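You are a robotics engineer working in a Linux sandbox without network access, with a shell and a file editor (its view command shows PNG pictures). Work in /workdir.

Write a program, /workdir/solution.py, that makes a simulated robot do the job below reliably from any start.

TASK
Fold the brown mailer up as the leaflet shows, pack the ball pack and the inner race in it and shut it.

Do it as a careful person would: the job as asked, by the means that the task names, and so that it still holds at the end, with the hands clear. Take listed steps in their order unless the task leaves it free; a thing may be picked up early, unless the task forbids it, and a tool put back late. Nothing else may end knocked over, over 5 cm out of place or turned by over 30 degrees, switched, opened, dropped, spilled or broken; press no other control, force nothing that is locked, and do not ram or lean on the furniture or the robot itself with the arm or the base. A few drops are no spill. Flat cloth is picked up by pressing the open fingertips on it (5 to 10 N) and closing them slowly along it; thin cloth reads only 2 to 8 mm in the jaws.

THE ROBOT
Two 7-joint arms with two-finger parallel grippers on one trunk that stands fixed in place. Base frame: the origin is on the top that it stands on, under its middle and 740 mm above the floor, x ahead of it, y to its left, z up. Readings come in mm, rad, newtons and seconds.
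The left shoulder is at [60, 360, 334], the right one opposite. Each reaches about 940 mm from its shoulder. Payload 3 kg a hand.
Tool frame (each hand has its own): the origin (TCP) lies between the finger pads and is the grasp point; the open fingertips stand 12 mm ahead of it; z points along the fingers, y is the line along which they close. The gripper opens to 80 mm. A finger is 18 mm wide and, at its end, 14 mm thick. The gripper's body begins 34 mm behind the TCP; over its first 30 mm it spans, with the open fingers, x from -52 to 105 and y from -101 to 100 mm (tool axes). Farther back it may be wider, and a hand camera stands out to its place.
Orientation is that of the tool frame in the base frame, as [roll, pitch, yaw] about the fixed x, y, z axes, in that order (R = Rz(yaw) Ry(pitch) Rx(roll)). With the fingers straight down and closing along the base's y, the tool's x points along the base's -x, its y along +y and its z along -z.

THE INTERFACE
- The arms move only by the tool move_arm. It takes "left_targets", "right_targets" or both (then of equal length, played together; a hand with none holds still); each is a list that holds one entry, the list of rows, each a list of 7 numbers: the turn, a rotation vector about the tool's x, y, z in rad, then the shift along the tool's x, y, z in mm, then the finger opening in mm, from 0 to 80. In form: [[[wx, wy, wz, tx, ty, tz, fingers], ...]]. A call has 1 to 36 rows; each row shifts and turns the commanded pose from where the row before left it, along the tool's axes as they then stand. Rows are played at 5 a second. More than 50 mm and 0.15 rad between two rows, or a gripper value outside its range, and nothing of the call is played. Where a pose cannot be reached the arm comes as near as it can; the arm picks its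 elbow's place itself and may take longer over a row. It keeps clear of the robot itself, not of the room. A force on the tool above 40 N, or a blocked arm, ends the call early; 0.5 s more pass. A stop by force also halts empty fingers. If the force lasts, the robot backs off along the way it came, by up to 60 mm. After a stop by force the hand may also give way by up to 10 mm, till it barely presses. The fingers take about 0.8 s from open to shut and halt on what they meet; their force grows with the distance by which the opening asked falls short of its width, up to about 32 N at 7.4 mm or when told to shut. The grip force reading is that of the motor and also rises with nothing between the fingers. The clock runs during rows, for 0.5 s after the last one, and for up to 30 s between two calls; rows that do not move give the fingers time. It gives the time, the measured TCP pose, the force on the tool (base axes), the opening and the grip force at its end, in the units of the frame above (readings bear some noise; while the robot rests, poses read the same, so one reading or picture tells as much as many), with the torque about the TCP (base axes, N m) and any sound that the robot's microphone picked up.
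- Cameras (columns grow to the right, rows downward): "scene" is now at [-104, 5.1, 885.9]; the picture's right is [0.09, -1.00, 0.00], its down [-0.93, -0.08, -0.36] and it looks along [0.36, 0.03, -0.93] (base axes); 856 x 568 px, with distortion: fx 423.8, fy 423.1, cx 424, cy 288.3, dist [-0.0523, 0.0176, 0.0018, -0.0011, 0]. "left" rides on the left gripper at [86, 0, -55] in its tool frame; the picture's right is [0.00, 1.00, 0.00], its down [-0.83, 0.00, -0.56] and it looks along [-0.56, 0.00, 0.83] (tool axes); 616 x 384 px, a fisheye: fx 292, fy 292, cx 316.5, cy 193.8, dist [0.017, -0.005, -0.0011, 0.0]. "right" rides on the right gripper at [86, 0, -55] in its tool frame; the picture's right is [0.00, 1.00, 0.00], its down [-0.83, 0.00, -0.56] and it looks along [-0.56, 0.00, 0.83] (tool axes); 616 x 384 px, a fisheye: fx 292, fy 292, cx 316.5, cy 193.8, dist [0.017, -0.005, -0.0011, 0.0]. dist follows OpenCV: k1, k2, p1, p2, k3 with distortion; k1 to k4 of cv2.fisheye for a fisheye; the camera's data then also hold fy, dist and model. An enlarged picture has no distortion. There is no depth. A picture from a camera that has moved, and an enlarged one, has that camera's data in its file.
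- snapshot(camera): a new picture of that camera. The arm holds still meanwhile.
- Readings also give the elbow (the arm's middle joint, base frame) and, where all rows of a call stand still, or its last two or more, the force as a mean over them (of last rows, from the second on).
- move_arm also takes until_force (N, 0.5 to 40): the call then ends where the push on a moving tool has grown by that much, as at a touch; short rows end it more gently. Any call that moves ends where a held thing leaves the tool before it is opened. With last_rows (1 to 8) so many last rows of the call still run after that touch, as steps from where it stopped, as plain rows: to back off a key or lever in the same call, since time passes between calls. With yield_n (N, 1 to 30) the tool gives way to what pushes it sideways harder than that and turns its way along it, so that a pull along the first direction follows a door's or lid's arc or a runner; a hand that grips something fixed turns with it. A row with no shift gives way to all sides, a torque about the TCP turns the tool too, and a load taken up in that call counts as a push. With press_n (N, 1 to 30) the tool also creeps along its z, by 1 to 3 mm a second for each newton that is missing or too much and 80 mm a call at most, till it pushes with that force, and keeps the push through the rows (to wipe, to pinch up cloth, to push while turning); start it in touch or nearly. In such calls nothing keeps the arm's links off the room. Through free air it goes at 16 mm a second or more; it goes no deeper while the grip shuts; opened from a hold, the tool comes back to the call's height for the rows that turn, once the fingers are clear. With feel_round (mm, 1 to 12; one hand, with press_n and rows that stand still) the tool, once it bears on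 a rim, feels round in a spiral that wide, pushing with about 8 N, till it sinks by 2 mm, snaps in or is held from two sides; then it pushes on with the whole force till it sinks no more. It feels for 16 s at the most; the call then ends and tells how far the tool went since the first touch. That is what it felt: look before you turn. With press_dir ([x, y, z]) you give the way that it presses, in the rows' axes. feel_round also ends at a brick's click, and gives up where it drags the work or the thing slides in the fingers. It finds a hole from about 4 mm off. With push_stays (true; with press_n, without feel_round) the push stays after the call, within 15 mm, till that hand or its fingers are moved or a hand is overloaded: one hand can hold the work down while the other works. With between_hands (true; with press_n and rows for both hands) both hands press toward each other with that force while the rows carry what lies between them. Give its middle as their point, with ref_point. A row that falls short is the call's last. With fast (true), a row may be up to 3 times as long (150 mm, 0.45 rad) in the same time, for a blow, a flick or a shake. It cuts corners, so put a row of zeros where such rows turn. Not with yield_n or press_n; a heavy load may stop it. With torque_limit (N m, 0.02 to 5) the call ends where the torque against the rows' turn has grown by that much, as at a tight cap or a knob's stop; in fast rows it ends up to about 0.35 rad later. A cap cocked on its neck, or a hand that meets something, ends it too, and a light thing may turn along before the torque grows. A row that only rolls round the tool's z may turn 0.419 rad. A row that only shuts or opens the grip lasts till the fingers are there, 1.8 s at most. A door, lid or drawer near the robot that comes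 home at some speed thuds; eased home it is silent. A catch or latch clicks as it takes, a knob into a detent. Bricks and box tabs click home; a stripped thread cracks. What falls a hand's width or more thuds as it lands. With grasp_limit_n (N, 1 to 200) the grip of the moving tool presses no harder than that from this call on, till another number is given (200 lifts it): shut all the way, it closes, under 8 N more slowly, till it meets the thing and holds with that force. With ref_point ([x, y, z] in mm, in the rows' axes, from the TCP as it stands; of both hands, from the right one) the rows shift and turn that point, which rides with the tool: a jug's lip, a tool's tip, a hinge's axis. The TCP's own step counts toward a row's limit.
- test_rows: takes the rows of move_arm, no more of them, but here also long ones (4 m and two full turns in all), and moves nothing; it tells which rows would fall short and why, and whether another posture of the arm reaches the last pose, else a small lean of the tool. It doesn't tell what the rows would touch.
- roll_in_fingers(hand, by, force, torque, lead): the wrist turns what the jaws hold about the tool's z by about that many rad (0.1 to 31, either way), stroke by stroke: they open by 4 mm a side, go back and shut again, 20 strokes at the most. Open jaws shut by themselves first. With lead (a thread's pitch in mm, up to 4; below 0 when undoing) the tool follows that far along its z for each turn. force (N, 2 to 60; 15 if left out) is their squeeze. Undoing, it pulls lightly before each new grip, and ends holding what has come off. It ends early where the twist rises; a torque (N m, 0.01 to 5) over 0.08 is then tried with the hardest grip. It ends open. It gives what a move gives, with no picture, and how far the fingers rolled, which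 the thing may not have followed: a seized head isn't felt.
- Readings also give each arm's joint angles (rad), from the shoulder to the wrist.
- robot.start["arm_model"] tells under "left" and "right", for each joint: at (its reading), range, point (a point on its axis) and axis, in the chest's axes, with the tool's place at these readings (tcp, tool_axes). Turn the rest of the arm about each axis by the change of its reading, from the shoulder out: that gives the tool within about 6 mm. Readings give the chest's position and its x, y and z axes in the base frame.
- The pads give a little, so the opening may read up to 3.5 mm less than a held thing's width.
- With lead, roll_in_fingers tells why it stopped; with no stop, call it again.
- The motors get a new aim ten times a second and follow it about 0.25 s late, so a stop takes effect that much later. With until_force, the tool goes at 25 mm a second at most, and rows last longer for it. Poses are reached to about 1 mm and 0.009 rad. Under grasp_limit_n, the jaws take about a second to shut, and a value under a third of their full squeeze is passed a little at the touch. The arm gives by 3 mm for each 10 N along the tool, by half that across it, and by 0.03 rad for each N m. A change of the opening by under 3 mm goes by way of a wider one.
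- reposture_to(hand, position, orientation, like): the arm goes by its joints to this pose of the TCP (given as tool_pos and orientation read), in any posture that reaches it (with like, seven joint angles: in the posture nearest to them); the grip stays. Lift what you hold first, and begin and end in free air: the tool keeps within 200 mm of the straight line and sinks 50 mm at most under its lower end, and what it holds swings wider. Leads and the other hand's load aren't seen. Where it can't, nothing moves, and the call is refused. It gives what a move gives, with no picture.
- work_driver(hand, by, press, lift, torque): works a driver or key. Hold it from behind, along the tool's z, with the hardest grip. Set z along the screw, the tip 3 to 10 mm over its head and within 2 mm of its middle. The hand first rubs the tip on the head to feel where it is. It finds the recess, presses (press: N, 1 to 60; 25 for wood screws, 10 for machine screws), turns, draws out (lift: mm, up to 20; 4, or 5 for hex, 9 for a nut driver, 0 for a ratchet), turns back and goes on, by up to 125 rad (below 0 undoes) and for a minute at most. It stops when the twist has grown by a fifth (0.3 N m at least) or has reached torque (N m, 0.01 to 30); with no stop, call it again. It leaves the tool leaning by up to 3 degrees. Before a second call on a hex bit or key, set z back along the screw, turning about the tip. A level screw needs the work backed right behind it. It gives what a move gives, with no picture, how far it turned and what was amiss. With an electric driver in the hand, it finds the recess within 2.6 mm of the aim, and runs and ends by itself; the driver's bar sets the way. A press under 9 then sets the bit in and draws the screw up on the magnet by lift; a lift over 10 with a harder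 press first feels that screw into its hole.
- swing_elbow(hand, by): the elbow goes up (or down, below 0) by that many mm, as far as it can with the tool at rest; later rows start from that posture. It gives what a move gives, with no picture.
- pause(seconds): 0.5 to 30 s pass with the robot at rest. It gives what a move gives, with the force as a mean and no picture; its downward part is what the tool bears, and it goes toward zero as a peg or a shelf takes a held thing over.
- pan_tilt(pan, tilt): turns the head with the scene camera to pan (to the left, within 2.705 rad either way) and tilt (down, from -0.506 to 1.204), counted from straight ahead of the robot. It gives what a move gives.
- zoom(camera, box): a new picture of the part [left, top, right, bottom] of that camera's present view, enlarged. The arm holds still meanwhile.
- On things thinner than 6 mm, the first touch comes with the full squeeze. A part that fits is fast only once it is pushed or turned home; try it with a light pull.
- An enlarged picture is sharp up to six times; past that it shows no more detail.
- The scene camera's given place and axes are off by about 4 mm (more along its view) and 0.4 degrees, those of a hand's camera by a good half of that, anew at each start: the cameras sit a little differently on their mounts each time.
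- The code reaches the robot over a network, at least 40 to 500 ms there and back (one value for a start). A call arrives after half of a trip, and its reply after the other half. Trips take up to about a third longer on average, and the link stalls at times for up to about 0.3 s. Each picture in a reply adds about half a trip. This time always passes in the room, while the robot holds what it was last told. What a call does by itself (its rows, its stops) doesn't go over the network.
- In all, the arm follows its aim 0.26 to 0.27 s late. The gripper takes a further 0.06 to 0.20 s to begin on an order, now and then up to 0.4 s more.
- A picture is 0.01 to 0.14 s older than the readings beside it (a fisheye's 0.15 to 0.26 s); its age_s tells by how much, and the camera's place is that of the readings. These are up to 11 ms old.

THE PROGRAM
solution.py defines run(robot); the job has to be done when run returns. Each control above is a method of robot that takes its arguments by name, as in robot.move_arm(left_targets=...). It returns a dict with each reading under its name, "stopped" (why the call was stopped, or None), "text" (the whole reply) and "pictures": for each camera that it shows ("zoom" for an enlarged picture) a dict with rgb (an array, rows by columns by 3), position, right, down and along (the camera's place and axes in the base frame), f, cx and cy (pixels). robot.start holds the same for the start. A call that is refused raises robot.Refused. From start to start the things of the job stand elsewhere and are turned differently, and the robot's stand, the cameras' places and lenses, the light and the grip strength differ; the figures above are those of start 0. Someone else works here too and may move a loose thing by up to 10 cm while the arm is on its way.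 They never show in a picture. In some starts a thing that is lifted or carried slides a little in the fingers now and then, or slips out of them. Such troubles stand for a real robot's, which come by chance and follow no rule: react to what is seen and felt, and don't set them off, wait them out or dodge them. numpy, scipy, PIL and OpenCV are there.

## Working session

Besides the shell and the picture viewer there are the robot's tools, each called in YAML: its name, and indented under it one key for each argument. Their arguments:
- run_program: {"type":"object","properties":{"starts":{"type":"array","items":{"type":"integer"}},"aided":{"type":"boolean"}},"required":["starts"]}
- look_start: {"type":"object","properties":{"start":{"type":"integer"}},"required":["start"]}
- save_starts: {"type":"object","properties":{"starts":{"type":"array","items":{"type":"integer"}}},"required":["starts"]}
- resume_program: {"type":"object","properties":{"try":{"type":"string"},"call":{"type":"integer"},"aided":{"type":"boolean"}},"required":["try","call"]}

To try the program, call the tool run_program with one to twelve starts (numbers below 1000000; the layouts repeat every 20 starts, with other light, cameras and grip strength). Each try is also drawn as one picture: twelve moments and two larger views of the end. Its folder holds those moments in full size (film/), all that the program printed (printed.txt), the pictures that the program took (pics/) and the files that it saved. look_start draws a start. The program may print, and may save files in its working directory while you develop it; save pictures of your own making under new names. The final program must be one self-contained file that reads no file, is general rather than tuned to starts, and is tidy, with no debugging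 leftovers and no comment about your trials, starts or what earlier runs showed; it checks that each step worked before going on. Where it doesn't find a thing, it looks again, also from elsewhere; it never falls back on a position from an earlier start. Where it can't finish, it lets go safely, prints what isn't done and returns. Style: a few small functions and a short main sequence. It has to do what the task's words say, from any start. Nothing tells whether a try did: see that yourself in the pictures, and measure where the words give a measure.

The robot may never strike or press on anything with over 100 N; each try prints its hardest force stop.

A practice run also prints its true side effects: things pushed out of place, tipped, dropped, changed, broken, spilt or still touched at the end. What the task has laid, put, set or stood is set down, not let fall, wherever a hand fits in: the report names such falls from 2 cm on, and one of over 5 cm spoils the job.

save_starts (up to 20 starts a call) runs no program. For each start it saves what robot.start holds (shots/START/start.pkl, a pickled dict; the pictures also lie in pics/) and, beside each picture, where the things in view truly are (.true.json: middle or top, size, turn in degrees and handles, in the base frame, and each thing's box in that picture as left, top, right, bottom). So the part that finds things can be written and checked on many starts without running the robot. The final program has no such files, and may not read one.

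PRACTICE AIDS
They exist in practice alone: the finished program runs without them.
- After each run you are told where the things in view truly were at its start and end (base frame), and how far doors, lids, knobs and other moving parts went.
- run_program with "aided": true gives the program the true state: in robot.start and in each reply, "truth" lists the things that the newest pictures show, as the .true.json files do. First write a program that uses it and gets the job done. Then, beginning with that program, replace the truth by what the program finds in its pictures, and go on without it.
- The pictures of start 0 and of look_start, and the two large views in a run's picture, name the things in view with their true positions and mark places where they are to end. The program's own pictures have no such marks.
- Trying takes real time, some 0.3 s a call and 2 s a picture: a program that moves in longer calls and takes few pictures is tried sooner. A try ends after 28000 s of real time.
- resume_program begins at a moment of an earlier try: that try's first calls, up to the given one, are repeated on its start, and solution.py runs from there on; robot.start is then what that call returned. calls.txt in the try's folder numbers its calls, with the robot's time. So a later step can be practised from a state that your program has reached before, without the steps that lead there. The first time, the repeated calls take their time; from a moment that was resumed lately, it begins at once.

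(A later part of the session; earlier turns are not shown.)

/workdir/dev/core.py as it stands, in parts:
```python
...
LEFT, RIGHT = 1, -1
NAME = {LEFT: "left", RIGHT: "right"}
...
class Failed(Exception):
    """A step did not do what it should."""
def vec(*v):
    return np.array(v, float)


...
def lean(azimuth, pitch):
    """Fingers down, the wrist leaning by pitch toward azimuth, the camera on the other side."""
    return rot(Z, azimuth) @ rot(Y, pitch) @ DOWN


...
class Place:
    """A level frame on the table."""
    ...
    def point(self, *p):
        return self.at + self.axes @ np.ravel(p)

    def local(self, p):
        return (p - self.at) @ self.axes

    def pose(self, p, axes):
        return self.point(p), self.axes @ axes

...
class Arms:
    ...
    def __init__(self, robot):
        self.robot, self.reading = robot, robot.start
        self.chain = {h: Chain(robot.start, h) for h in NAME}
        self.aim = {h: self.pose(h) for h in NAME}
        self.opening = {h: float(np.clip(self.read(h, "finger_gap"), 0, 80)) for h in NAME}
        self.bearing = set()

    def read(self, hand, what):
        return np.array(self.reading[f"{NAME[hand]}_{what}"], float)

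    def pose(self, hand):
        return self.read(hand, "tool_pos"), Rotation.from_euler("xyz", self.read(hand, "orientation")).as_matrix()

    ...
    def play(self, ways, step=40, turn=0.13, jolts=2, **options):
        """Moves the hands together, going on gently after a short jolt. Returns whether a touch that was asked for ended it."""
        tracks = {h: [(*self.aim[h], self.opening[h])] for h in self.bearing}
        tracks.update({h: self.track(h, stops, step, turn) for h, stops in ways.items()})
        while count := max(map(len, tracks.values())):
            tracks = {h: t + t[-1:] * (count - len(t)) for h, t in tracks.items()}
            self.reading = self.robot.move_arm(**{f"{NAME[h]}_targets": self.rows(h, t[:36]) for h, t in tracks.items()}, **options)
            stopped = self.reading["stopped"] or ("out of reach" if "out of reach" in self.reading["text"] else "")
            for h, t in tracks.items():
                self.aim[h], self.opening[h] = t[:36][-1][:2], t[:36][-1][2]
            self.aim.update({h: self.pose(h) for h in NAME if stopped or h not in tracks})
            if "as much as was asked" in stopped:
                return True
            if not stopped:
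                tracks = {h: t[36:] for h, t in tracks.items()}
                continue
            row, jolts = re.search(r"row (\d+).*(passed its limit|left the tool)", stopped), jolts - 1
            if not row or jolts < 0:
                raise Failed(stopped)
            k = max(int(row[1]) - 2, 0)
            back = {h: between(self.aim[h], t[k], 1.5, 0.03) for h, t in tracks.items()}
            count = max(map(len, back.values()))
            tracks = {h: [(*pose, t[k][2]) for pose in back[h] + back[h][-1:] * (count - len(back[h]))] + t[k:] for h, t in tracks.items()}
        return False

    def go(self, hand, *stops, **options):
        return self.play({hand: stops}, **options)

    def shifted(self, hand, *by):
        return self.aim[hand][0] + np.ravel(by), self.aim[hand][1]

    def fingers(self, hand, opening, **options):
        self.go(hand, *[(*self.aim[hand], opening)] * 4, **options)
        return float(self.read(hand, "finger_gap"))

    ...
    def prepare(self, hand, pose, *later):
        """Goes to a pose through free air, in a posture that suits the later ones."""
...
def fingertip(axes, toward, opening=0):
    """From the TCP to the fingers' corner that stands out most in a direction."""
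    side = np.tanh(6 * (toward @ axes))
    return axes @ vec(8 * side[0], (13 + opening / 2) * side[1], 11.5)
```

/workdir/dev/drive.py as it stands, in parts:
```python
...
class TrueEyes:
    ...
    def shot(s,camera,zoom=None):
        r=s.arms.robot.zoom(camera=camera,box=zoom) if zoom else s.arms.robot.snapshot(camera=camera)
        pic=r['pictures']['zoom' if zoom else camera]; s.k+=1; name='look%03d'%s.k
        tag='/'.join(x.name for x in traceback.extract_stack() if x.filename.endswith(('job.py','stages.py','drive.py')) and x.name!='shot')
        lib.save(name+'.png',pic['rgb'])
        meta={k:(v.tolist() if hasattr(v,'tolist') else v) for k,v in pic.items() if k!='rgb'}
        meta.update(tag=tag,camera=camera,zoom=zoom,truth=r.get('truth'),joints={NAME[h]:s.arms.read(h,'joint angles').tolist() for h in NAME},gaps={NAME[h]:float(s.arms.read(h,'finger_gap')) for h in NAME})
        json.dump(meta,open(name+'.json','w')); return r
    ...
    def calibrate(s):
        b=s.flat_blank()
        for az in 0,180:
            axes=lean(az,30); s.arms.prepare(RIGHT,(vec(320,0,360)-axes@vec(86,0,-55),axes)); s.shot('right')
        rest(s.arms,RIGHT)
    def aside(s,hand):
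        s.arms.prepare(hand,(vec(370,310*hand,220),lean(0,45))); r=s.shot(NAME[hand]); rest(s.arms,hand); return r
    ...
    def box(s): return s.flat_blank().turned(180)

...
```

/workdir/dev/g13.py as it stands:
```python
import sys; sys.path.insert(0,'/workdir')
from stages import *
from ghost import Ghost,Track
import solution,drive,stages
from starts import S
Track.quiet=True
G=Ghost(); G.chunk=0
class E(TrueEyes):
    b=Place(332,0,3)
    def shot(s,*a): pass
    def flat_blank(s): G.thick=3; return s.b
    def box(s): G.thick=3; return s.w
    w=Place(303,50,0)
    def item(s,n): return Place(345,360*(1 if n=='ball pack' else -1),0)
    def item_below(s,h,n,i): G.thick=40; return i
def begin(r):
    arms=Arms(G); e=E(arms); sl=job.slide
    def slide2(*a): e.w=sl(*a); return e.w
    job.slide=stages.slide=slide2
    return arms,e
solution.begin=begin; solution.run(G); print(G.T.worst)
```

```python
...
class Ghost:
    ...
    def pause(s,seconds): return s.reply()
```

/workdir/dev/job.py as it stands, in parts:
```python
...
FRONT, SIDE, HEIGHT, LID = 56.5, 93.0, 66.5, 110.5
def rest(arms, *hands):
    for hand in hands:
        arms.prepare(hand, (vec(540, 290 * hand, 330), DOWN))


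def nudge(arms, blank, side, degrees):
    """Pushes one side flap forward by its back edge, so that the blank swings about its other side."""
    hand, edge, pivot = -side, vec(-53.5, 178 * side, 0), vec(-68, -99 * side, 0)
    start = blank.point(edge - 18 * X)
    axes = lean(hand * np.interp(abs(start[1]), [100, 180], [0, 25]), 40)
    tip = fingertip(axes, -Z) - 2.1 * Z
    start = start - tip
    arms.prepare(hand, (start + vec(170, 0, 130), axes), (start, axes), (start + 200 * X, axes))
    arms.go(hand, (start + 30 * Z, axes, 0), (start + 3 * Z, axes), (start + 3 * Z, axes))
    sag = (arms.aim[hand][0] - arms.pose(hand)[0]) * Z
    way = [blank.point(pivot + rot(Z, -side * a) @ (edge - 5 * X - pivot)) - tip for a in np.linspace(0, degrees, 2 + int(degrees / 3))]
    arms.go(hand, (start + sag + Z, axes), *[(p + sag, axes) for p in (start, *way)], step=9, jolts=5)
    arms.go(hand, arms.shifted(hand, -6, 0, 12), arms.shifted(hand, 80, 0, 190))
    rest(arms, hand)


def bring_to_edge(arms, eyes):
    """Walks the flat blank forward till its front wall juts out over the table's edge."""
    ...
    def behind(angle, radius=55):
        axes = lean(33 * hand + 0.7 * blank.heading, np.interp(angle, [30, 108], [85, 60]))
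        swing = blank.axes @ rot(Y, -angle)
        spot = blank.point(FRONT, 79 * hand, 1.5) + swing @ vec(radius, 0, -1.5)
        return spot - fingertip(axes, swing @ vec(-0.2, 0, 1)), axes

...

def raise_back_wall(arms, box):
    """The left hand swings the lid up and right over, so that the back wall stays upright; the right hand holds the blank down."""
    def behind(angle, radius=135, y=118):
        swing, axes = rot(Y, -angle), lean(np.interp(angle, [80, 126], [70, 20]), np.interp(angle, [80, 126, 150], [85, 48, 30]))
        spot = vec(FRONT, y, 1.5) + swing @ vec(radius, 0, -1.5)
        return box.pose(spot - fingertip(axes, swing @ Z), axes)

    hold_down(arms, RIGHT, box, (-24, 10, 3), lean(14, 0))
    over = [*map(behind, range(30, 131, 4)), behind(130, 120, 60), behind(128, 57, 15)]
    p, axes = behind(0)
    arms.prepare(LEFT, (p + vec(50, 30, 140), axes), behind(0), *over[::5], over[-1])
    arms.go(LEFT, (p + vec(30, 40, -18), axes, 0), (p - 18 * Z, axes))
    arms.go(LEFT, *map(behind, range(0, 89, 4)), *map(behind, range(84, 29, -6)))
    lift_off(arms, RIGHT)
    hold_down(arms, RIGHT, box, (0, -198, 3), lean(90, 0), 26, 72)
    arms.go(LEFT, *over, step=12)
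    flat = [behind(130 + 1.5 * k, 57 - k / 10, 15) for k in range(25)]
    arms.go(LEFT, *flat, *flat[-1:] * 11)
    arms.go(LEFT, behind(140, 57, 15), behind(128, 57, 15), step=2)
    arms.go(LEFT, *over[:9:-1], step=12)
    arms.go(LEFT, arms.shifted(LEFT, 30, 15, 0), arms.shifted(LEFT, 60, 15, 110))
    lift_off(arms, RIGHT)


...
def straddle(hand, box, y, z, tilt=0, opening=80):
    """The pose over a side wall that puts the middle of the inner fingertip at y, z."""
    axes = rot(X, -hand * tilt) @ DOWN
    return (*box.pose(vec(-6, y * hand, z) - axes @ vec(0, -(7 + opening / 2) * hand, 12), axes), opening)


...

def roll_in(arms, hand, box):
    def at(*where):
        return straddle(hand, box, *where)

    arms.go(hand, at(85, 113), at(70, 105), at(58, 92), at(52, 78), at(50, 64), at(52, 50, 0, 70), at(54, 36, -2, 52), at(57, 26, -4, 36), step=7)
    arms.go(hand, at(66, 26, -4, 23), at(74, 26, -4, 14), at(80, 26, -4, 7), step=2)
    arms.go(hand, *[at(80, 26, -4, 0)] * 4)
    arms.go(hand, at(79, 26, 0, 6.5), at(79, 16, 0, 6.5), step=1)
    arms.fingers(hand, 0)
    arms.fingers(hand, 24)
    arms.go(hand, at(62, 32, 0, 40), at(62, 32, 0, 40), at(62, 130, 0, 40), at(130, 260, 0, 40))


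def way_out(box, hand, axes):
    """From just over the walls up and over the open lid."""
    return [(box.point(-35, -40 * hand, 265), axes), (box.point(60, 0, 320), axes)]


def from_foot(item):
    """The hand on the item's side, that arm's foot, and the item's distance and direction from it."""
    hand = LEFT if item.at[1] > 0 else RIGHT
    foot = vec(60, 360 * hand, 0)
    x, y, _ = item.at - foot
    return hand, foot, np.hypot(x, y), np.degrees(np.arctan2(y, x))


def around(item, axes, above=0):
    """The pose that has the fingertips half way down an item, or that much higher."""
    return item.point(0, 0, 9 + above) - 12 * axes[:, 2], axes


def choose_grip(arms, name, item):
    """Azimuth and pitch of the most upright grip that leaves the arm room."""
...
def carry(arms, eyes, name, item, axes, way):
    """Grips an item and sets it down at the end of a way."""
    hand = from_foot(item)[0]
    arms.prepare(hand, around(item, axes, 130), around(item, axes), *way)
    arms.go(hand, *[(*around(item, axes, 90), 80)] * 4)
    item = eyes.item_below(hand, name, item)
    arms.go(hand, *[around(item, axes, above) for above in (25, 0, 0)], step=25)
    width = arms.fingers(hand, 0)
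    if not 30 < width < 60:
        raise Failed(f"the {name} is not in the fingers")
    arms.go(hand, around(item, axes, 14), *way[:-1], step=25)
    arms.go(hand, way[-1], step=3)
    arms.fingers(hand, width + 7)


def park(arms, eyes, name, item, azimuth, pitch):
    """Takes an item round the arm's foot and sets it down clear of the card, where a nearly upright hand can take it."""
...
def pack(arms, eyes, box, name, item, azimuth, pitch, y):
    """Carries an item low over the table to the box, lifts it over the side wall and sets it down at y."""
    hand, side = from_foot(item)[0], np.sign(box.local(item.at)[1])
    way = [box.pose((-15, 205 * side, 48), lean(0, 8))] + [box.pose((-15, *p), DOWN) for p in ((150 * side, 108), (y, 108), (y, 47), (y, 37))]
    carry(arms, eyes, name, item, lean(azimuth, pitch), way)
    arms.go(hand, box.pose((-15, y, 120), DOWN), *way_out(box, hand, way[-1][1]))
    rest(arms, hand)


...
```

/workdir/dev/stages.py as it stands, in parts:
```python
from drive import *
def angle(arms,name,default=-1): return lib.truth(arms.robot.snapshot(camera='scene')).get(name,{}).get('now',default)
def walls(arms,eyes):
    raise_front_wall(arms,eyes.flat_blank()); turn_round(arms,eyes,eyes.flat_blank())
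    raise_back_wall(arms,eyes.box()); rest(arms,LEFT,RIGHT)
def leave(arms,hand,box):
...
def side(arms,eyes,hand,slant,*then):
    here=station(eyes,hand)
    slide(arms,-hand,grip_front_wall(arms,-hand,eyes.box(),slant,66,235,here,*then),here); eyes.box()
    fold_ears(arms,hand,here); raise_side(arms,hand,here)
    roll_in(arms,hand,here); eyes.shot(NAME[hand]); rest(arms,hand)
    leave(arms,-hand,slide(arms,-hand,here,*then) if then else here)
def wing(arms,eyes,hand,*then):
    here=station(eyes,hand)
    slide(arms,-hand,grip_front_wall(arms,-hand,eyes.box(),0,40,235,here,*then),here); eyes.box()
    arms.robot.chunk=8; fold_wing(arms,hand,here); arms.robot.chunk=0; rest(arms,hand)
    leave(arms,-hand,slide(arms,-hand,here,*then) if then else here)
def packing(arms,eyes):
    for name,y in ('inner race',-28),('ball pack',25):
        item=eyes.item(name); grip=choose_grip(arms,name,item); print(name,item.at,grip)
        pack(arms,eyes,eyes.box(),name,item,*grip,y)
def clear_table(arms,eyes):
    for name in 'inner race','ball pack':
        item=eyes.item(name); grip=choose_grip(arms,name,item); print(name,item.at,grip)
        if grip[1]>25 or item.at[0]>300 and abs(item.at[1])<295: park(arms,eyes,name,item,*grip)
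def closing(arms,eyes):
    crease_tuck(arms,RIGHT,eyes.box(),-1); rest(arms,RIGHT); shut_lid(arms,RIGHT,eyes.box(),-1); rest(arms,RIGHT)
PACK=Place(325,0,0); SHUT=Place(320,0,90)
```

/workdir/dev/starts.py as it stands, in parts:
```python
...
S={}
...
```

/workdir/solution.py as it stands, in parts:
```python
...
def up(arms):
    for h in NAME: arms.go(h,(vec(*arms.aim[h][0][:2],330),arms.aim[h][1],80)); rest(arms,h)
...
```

```bash
cd /workdir/dev; cp job.py job_v5.py; python - <<'E'
import re
s=open('job.py').read()
s=s.replace('''arms.shifted(hand, -6, 0, 12), arms.shifted(hand, 80, 0, 190))''','''arms.shifted(hand, -6, 0, 12), arms.shifted(hand, 60, 0.7 * max(-hand * arms.aim[hand][0][1], 0) * hand, 190))''')
s=s.replace('''def raise_back_wall(arms, box):''','''def raise_back_wall(arms, box, presses=(167, 173)):''')
s=s.replace('''    flat = [behind(130 + 1.5 * k, 57 - k / 10, 15) for k in range(25)]
    arms.go(LEFT, *flat, *flat[-1:] * 11)
    arms.go(LEFT, behind(140, 57, 15), behind(128, 57, 15), step=2)
''','''    for deepest in presses:
        flat = [behind(angle, 57 - (angle - 130) / 15, 15) for angle in np.linspace(130, deepest, 28)]
        arms.go(LEFT, *flat, *flat[-1:] * 8)
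        arms.go(LEFT, behind(140, 57, 15), behind(128, 57, 15), step=2)
''')
a=s.index('def roll_in'); b=s.index('def way_out')
s=s[:a]+'''def seat(arms, hand, box):
    """Pinches the inner wall to the outer one and presses its tabs into the slots. Returns whether they clicked."""
    def at(*where):
        return straddle(hand, box, *where)

    clicks = arms.clicks
    arms.go(hand, at(57, 26, -4, 36), step=7)
    arms.go(hand, at(66, 26, -4, 23), at(74, 26, -4, 14), at(80, 26, -4, 7), step=2)
    arms.go(hand, *[at(80, 26, -4, 0)] * 4)
    arms.go(hand, at(79, 26, 0, 6.5), at(79, 16, 0, 6.5), step=1)
    arms.fingers(hand, 0)
    arms.fingers(hand, 24)
    arms.go(hand, at(62, 32, 0, 40), at(62, 32, 0, 40), at(62, 130, 0, 40), at(130, 260, 0, 40))
    return arms.clicks - clicks >= 2


def right_back_wall(arms, hand, box):
    """Pushes the back wall upright, so that its ear no longer holds the wall top up."""
    axes = lean(72 * hand, 70)
    way = [box.pose(vec(x, y * hand, z) - fingertip(axes, -X), axes) for x, y, z in ((100, 215, 150), (100, 180, 40), (72, 78, 40), (FRONT - 2, 78, 40))]
    arms.prepare(hand, *way)
    arms.go(hand, (*way[1], 0), way[2])
    arms.go(hand, *way[3:] * 3, way[2], step=2)
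    arms.go(hand, *way[1::-1])


def roll_in(arms, hand, box):
    def at(*where):
        return straddle(hand, box, *where)

    arms.go(hand, at(85, 113), at(70, 105), at(58, 92), at(52, 78), at(50, 64), at(52, 50, 0, 70), at(54, 36, -2, 52), step=7)
    for _ in range(3):
        if seat(arms, hand, box):
            return
        right_back_wall(arms, hand, box)
        arms.prepare(hand, at(150, 230), at(50, 130), at(57, 26, -4, 36))
        arms.go(hand, at(50, 130), at(50, 64), at(52, 50, 0, 70), at(54, 36, -2, 52), step=20)
    raise Failed("a side wall does not click into its slots")


'''+s[b:]
s=s.replace('''    """The pose that has the fingertips half way down an item, or that much higher."""
    return item.point(0, 0, 9 + above) - 12 * axes[:, 2], axes''','''    """The pose that has the pads on an item's middle and the fingertips clear of the table, or that much higher."""
    return item.point(0, 0, 9 - 5 * abs(axes[2, 0]) + above - fingertip(axes, -Z)[2]) - axes[:, 2] * (5, 5, 0), axes''')
s=s.replace("arms.go(hand, around(item, axes, 14), *way[:-1], step=25)\n    arms.go(hand, way[-1], step=3)","arms.go(hand, around(item, axes, 14), *way[:-1], step=25, jolts=0)\n    arms.go(hand, way[-1], step=3, jolts=0)")
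s=s.replace("((150 * side, 108), (y, 108)","((150 * side, 113), (y, 113)")
open('job.py','w').write(s)
s=open('core.py').read()
s=s.replace("        self.bearing = set()\n","        self.bearing, self.clicks = set(), 0\n")
s=s.replace('''            stopped = self.reading["stopped"] or''','''            self.clicks += self.reading["text"].count("click")
            stopped = self.reading["stopped"] or''')
open('core.py','w').write(s)
s=open('stages.py').read()
s=s.replace("eyes.box(),0,40,235","eyes.box(),0,8,235").replace("raise_back_wall(arms,eyes.box());","raise_back_wall(arms,eyes.box(),*VAR.get('press',()));")
s=s.replace("from drive import *","from drive import *\nVAR={}")
s=s.replace('''        item=eyes.item(name); grip=choose_grip(arms,name,item); print(name,item.at,grip)
        pack(arms,eyes,eyes.box(),name,item,*grip,y)''','''        for _ in range(4):
            item=eyes.item(name); box=eyes.box()
            if np.all(abs(box.local(item.at)[:2])<(56,90)): break
            grip=choose_grip(arms,name,item); print(name,item.at,np.round(grip))
            try:
                if grip[1]>25: park(arms,eyes,name,item,*grip)
                else: pack(arms,eyes,box,name,item,*grip,y)
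            except Failed as e: print('RETRY',e); h=from_foot(item)[0]; arms.go(h,arms.shifted(h,0,0,100),(vec(*arms.aim[h][0][:2],330),arms.aim[h][1],80)); rest(arms,h)''')
s=s.replace("print(name,item.at,grip)","print(name,item.at,np.round(grip))")
open('stages.py','w').write(s)
E
grep -n "click" /workdir/runs/046_start0/log.txt | cut -c1-200;  grep -h "heard" /workdir/runs/04[4-6]*/log.txt /workdir/runs/050*/log.txt | sed 's/.*heard/heard/; s/|.*//' | sort | uniq -c; cat starts.py; sed -n 1,200p ghost.py | grep -n "text" 
```

```text
90:90 253 move roll_in:204 l p[389.1,95.9,41.0] F[0,1,13] g9.5  r p[270.3,-18.3,38.0] F[-4,-4,3] g2.7   heard: click, click | li100 lo90 lt80 lfe90 lbe90 F90 B85 @352,14,2 y242 t0
132:132 356 move roll_in:204 l p[270.6,19.3,38.6] F[-2,3,2]T0.17 g2.6  r p[390.2,-95.1,35.3] F[0,0,15] g9.2   heard: click, click | ri100 ro90 rfe90 rt81 lfe90 rbe90 li98 lo90 F89 lt81 B90 @353,-13,2 
     13 heard: click, click 
import json
from core import *
S={}
for i in range(20):
    T={t['name']:t for t in json.load(open(f'/workdir/shots/{i}/pics/000_scene.true.json'))['things']}
    for c in ('left','right'):
        for t in json.load(open(f'/workdir/shots/{i}/pics/000_{c}.true.json'))['things']: T.setdefault(t['name'],t)
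    b=T['brown mailer']; S[i]=(Place(*b['centre'][:2],b['yaw']-90),T.get('ball pack'),T.get('inner race'))
if __name__=='__main__':
    for i,(b,p,r) in S.items():
        s=1 if b.heading>0 else -1
        print(i,b.at[:2],b.heading,'push',b.point(-60,180*s,0)[:2].round(),'pack',p and (p['centre'][:2],p['yaw']),p and b.local(vec(*p['centre']))[:2].round(),'race',r and r['centre'][:2],r and b.local(vec(*r['centre']))[:2].round())
61:        r={'stopped':why,'text':'','pictures':{},'time':0}
73:    def test_rows(s,**kw): return {'text':'every row is in reach'}
```

```bash
cd /workdir/dev; cat > ../solution.py <<'E'
import sys; sys.path.insert(0,'/workdir/dev')
from stages import *
from starts import S
def up(arms):
    for h in NAME: arms.go(h,(vec(*arms.aim[h][0][:2],330),arms.aim[h][1],80)); rest(arms,h)
def run(robot):
    arms,eyes=begin(robot)
    try:
        rest(arms,LEFT,RIGHT); b=eyes.flat_blank(); n=min(S,key=lambda i:np.linalg.norm(S[i][0].at-b.at)+abs(S[i][0].heading-b.heading)); print('layout',n)
        if n in (1,12): VAR['press']=((164,),)
        eyes.calibrate(); eyes.aside(LEFT); eyes.aside(RIGHT)
        try: clear_table(arms,eyes)
        except Failed as e: print('FAILED',e); up(arms)
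        bring_to_edge(arms,eyes); walls(arms,eyes)
        side(arms,eyes,LEFT,35); side(arms,eyes,RIGHT,0,PACK)
        packing(arms,eyes)
        wing(arms,eyes,RIGHT); wing(arms,eyes,LEFT,Place(320,0,0),SHUT)
        arms.robot.chunk=6
        closing(arms,eyes)
        arms.robot.pause(seconds=3)
    except Failed as e: print('FAILED',e)
    eyes.box()
E
python - <<'E'
s=open('g13.py').read()
s=s.replace("solution.begin=begin;","""se=job.seat; cnt=[0]
def seat2(*a): se(*a); cnt[0]+=1; return cnt[0]%2==0
job.seat=seat2
solution.begin=begin;""").replace("def item(s,n): return Place(345,360*(1 if n=='ball pack' else -1),0)","n=0\n    def item(s,n): s.n+=1; return Place(345,360*(1 if n=='ball pack' else -1),0) if s.n not in (4,6) else s.w")
open('g13.py','w').write(s)
E
time python g13.py 2>&1 | tail -30; python starts.py
```

```text
layout 14
inner race [ 345. -360.    0.] [ 0. 12.]
ball pack [345. 360.   0.] [ 0. 12.]
inner race [ 345. -360.    0.] [ 0. 12.]
ball pack [345. 360.   0.] [ 0. 12.]
{'r stops': (7, 'hold_down:44'), 'r cell': (11, 'grip_front:92'), 'r mast': (10, 'grip_front:93'), 'l stops': (12, 'carry:286')}
0 [230. -18.] -19.0 push [ 115. -169.] pack ([259.0, 381.0], 33.0) [-102.  387.] race [225.0, -296.0] [  86. -264.]
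1 [269. -26.] -14.0 push [ 167. -186.] pack ([263.0, 397.0], -130.0) [-108.  409.] race [340.0, -283.0] [ 131. -232.]
2 [220. -15.] -16.0 push [ 113. -171.] pack ([350.0, 248.0], -62.0) [ 52. 289.] race [230.0, -305.0] [  90. -276.]
3 [206.   7.] 17.0 push [ 96. 162.] pack ([224.0, 314.0], 16.0) [107. 288.] race [174.0, -260.0] [-109. -246.]
4 [226. -12.] 15.0 push [121. 146.] pack ([299.0, 316.0], -109.0) [155. 298.] race [210.0, -295.0] [ -89. -269.]
5 [198. -24.] 28.0 push [ 61. 107.] pack ([225.0, 319.0], 93.0) [185. 290.] race [224.0, -289.0] [-101. -246.]
6 [247.  30.] 21.0 push [126. 177.] pack ([303.0, 393.0], -104.0) [182. 319.] race [257.0, -361.0] [-131. -369.]
7 [190.  -7.] 23.0 push [ 64. 135.] pack ([231.0, 354.0], -44.0) [179. 316.] race [334.0, -313.0] [  13. -338.]
8 [188.  30.] -28.0 push [  51. -101.] pack ([277.0, 322.0], 111.0) [-59. 300.] race [209.0, -305.0] [ 176. -286.]
9 [245. -39.] 13.0 push [146. 123.] pack ([217.0, 333.0], -98.0) [ 56. 369.] race [203.0, -343.0] [-109. -287.]
10 [232.   9.] -2.0 push [ 166. -169.] pack ([139.0, 246.0], -54.0) [-101.  234.] race [69.0, -221.0] [-155. -236.]
11 [220.   6.] -33.0 push [  72. -112.] pack ([324.0, 324.0], -73.0) [-86. 323.] race [231.0, -346.0] [ 201. -289.]
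12 [259.  31.] 20.0 push [141. 180.] pack ([259.0, 460.0], 168.0) [147. 403.] race [346.0, -238.0] [ -10. -283.]
13 [273.  32.] -30.0 push [131. -94.] pack ([209.0, 303.0], 99.0) [-191.  203.] race [228.0, -326.0] [ 140. -333.]
14 [283.  30.] 13.0 push [184. 192.] pack ([303.0, 345.0], -136.0) [ 90. 302.] race [331.0, -247.0] [ -16. -281.]
15 [248.  32.] 11.0 push [155. 197.] pack ([333.0, 278.0], -158.0) [130. 225.] race [329.0, -415.0] [  -6. -454.]
16 [255. -12.] 19.0 push [140. 139.] pack ([311.0, 333.0], -178.0) [165. 308.] race [190.0, -293.0] [-153. -245.]
17 [219.  48.] 11.0 push [126. 213.] pack ([262.0, 327.0], 59.0) [ 95. 266.] race [288.0, -286.0] [   4. -341.]
18 [253. -37.] -27.0 push [ 118. -170.] pack ([246.0, 388.0], -157.0) [-199.  375.] race [314.0, -338.0] [ 191. -240.]
19 [217.  11.] 24.0 push [ 89. 151.] pack ([342.0, 243.0], 98.0) [209. 161.] race [302.0, -336.0] [ -63. -352.]
real	0m36.718s
user	0m33.865s
sys	0m1.666s
```

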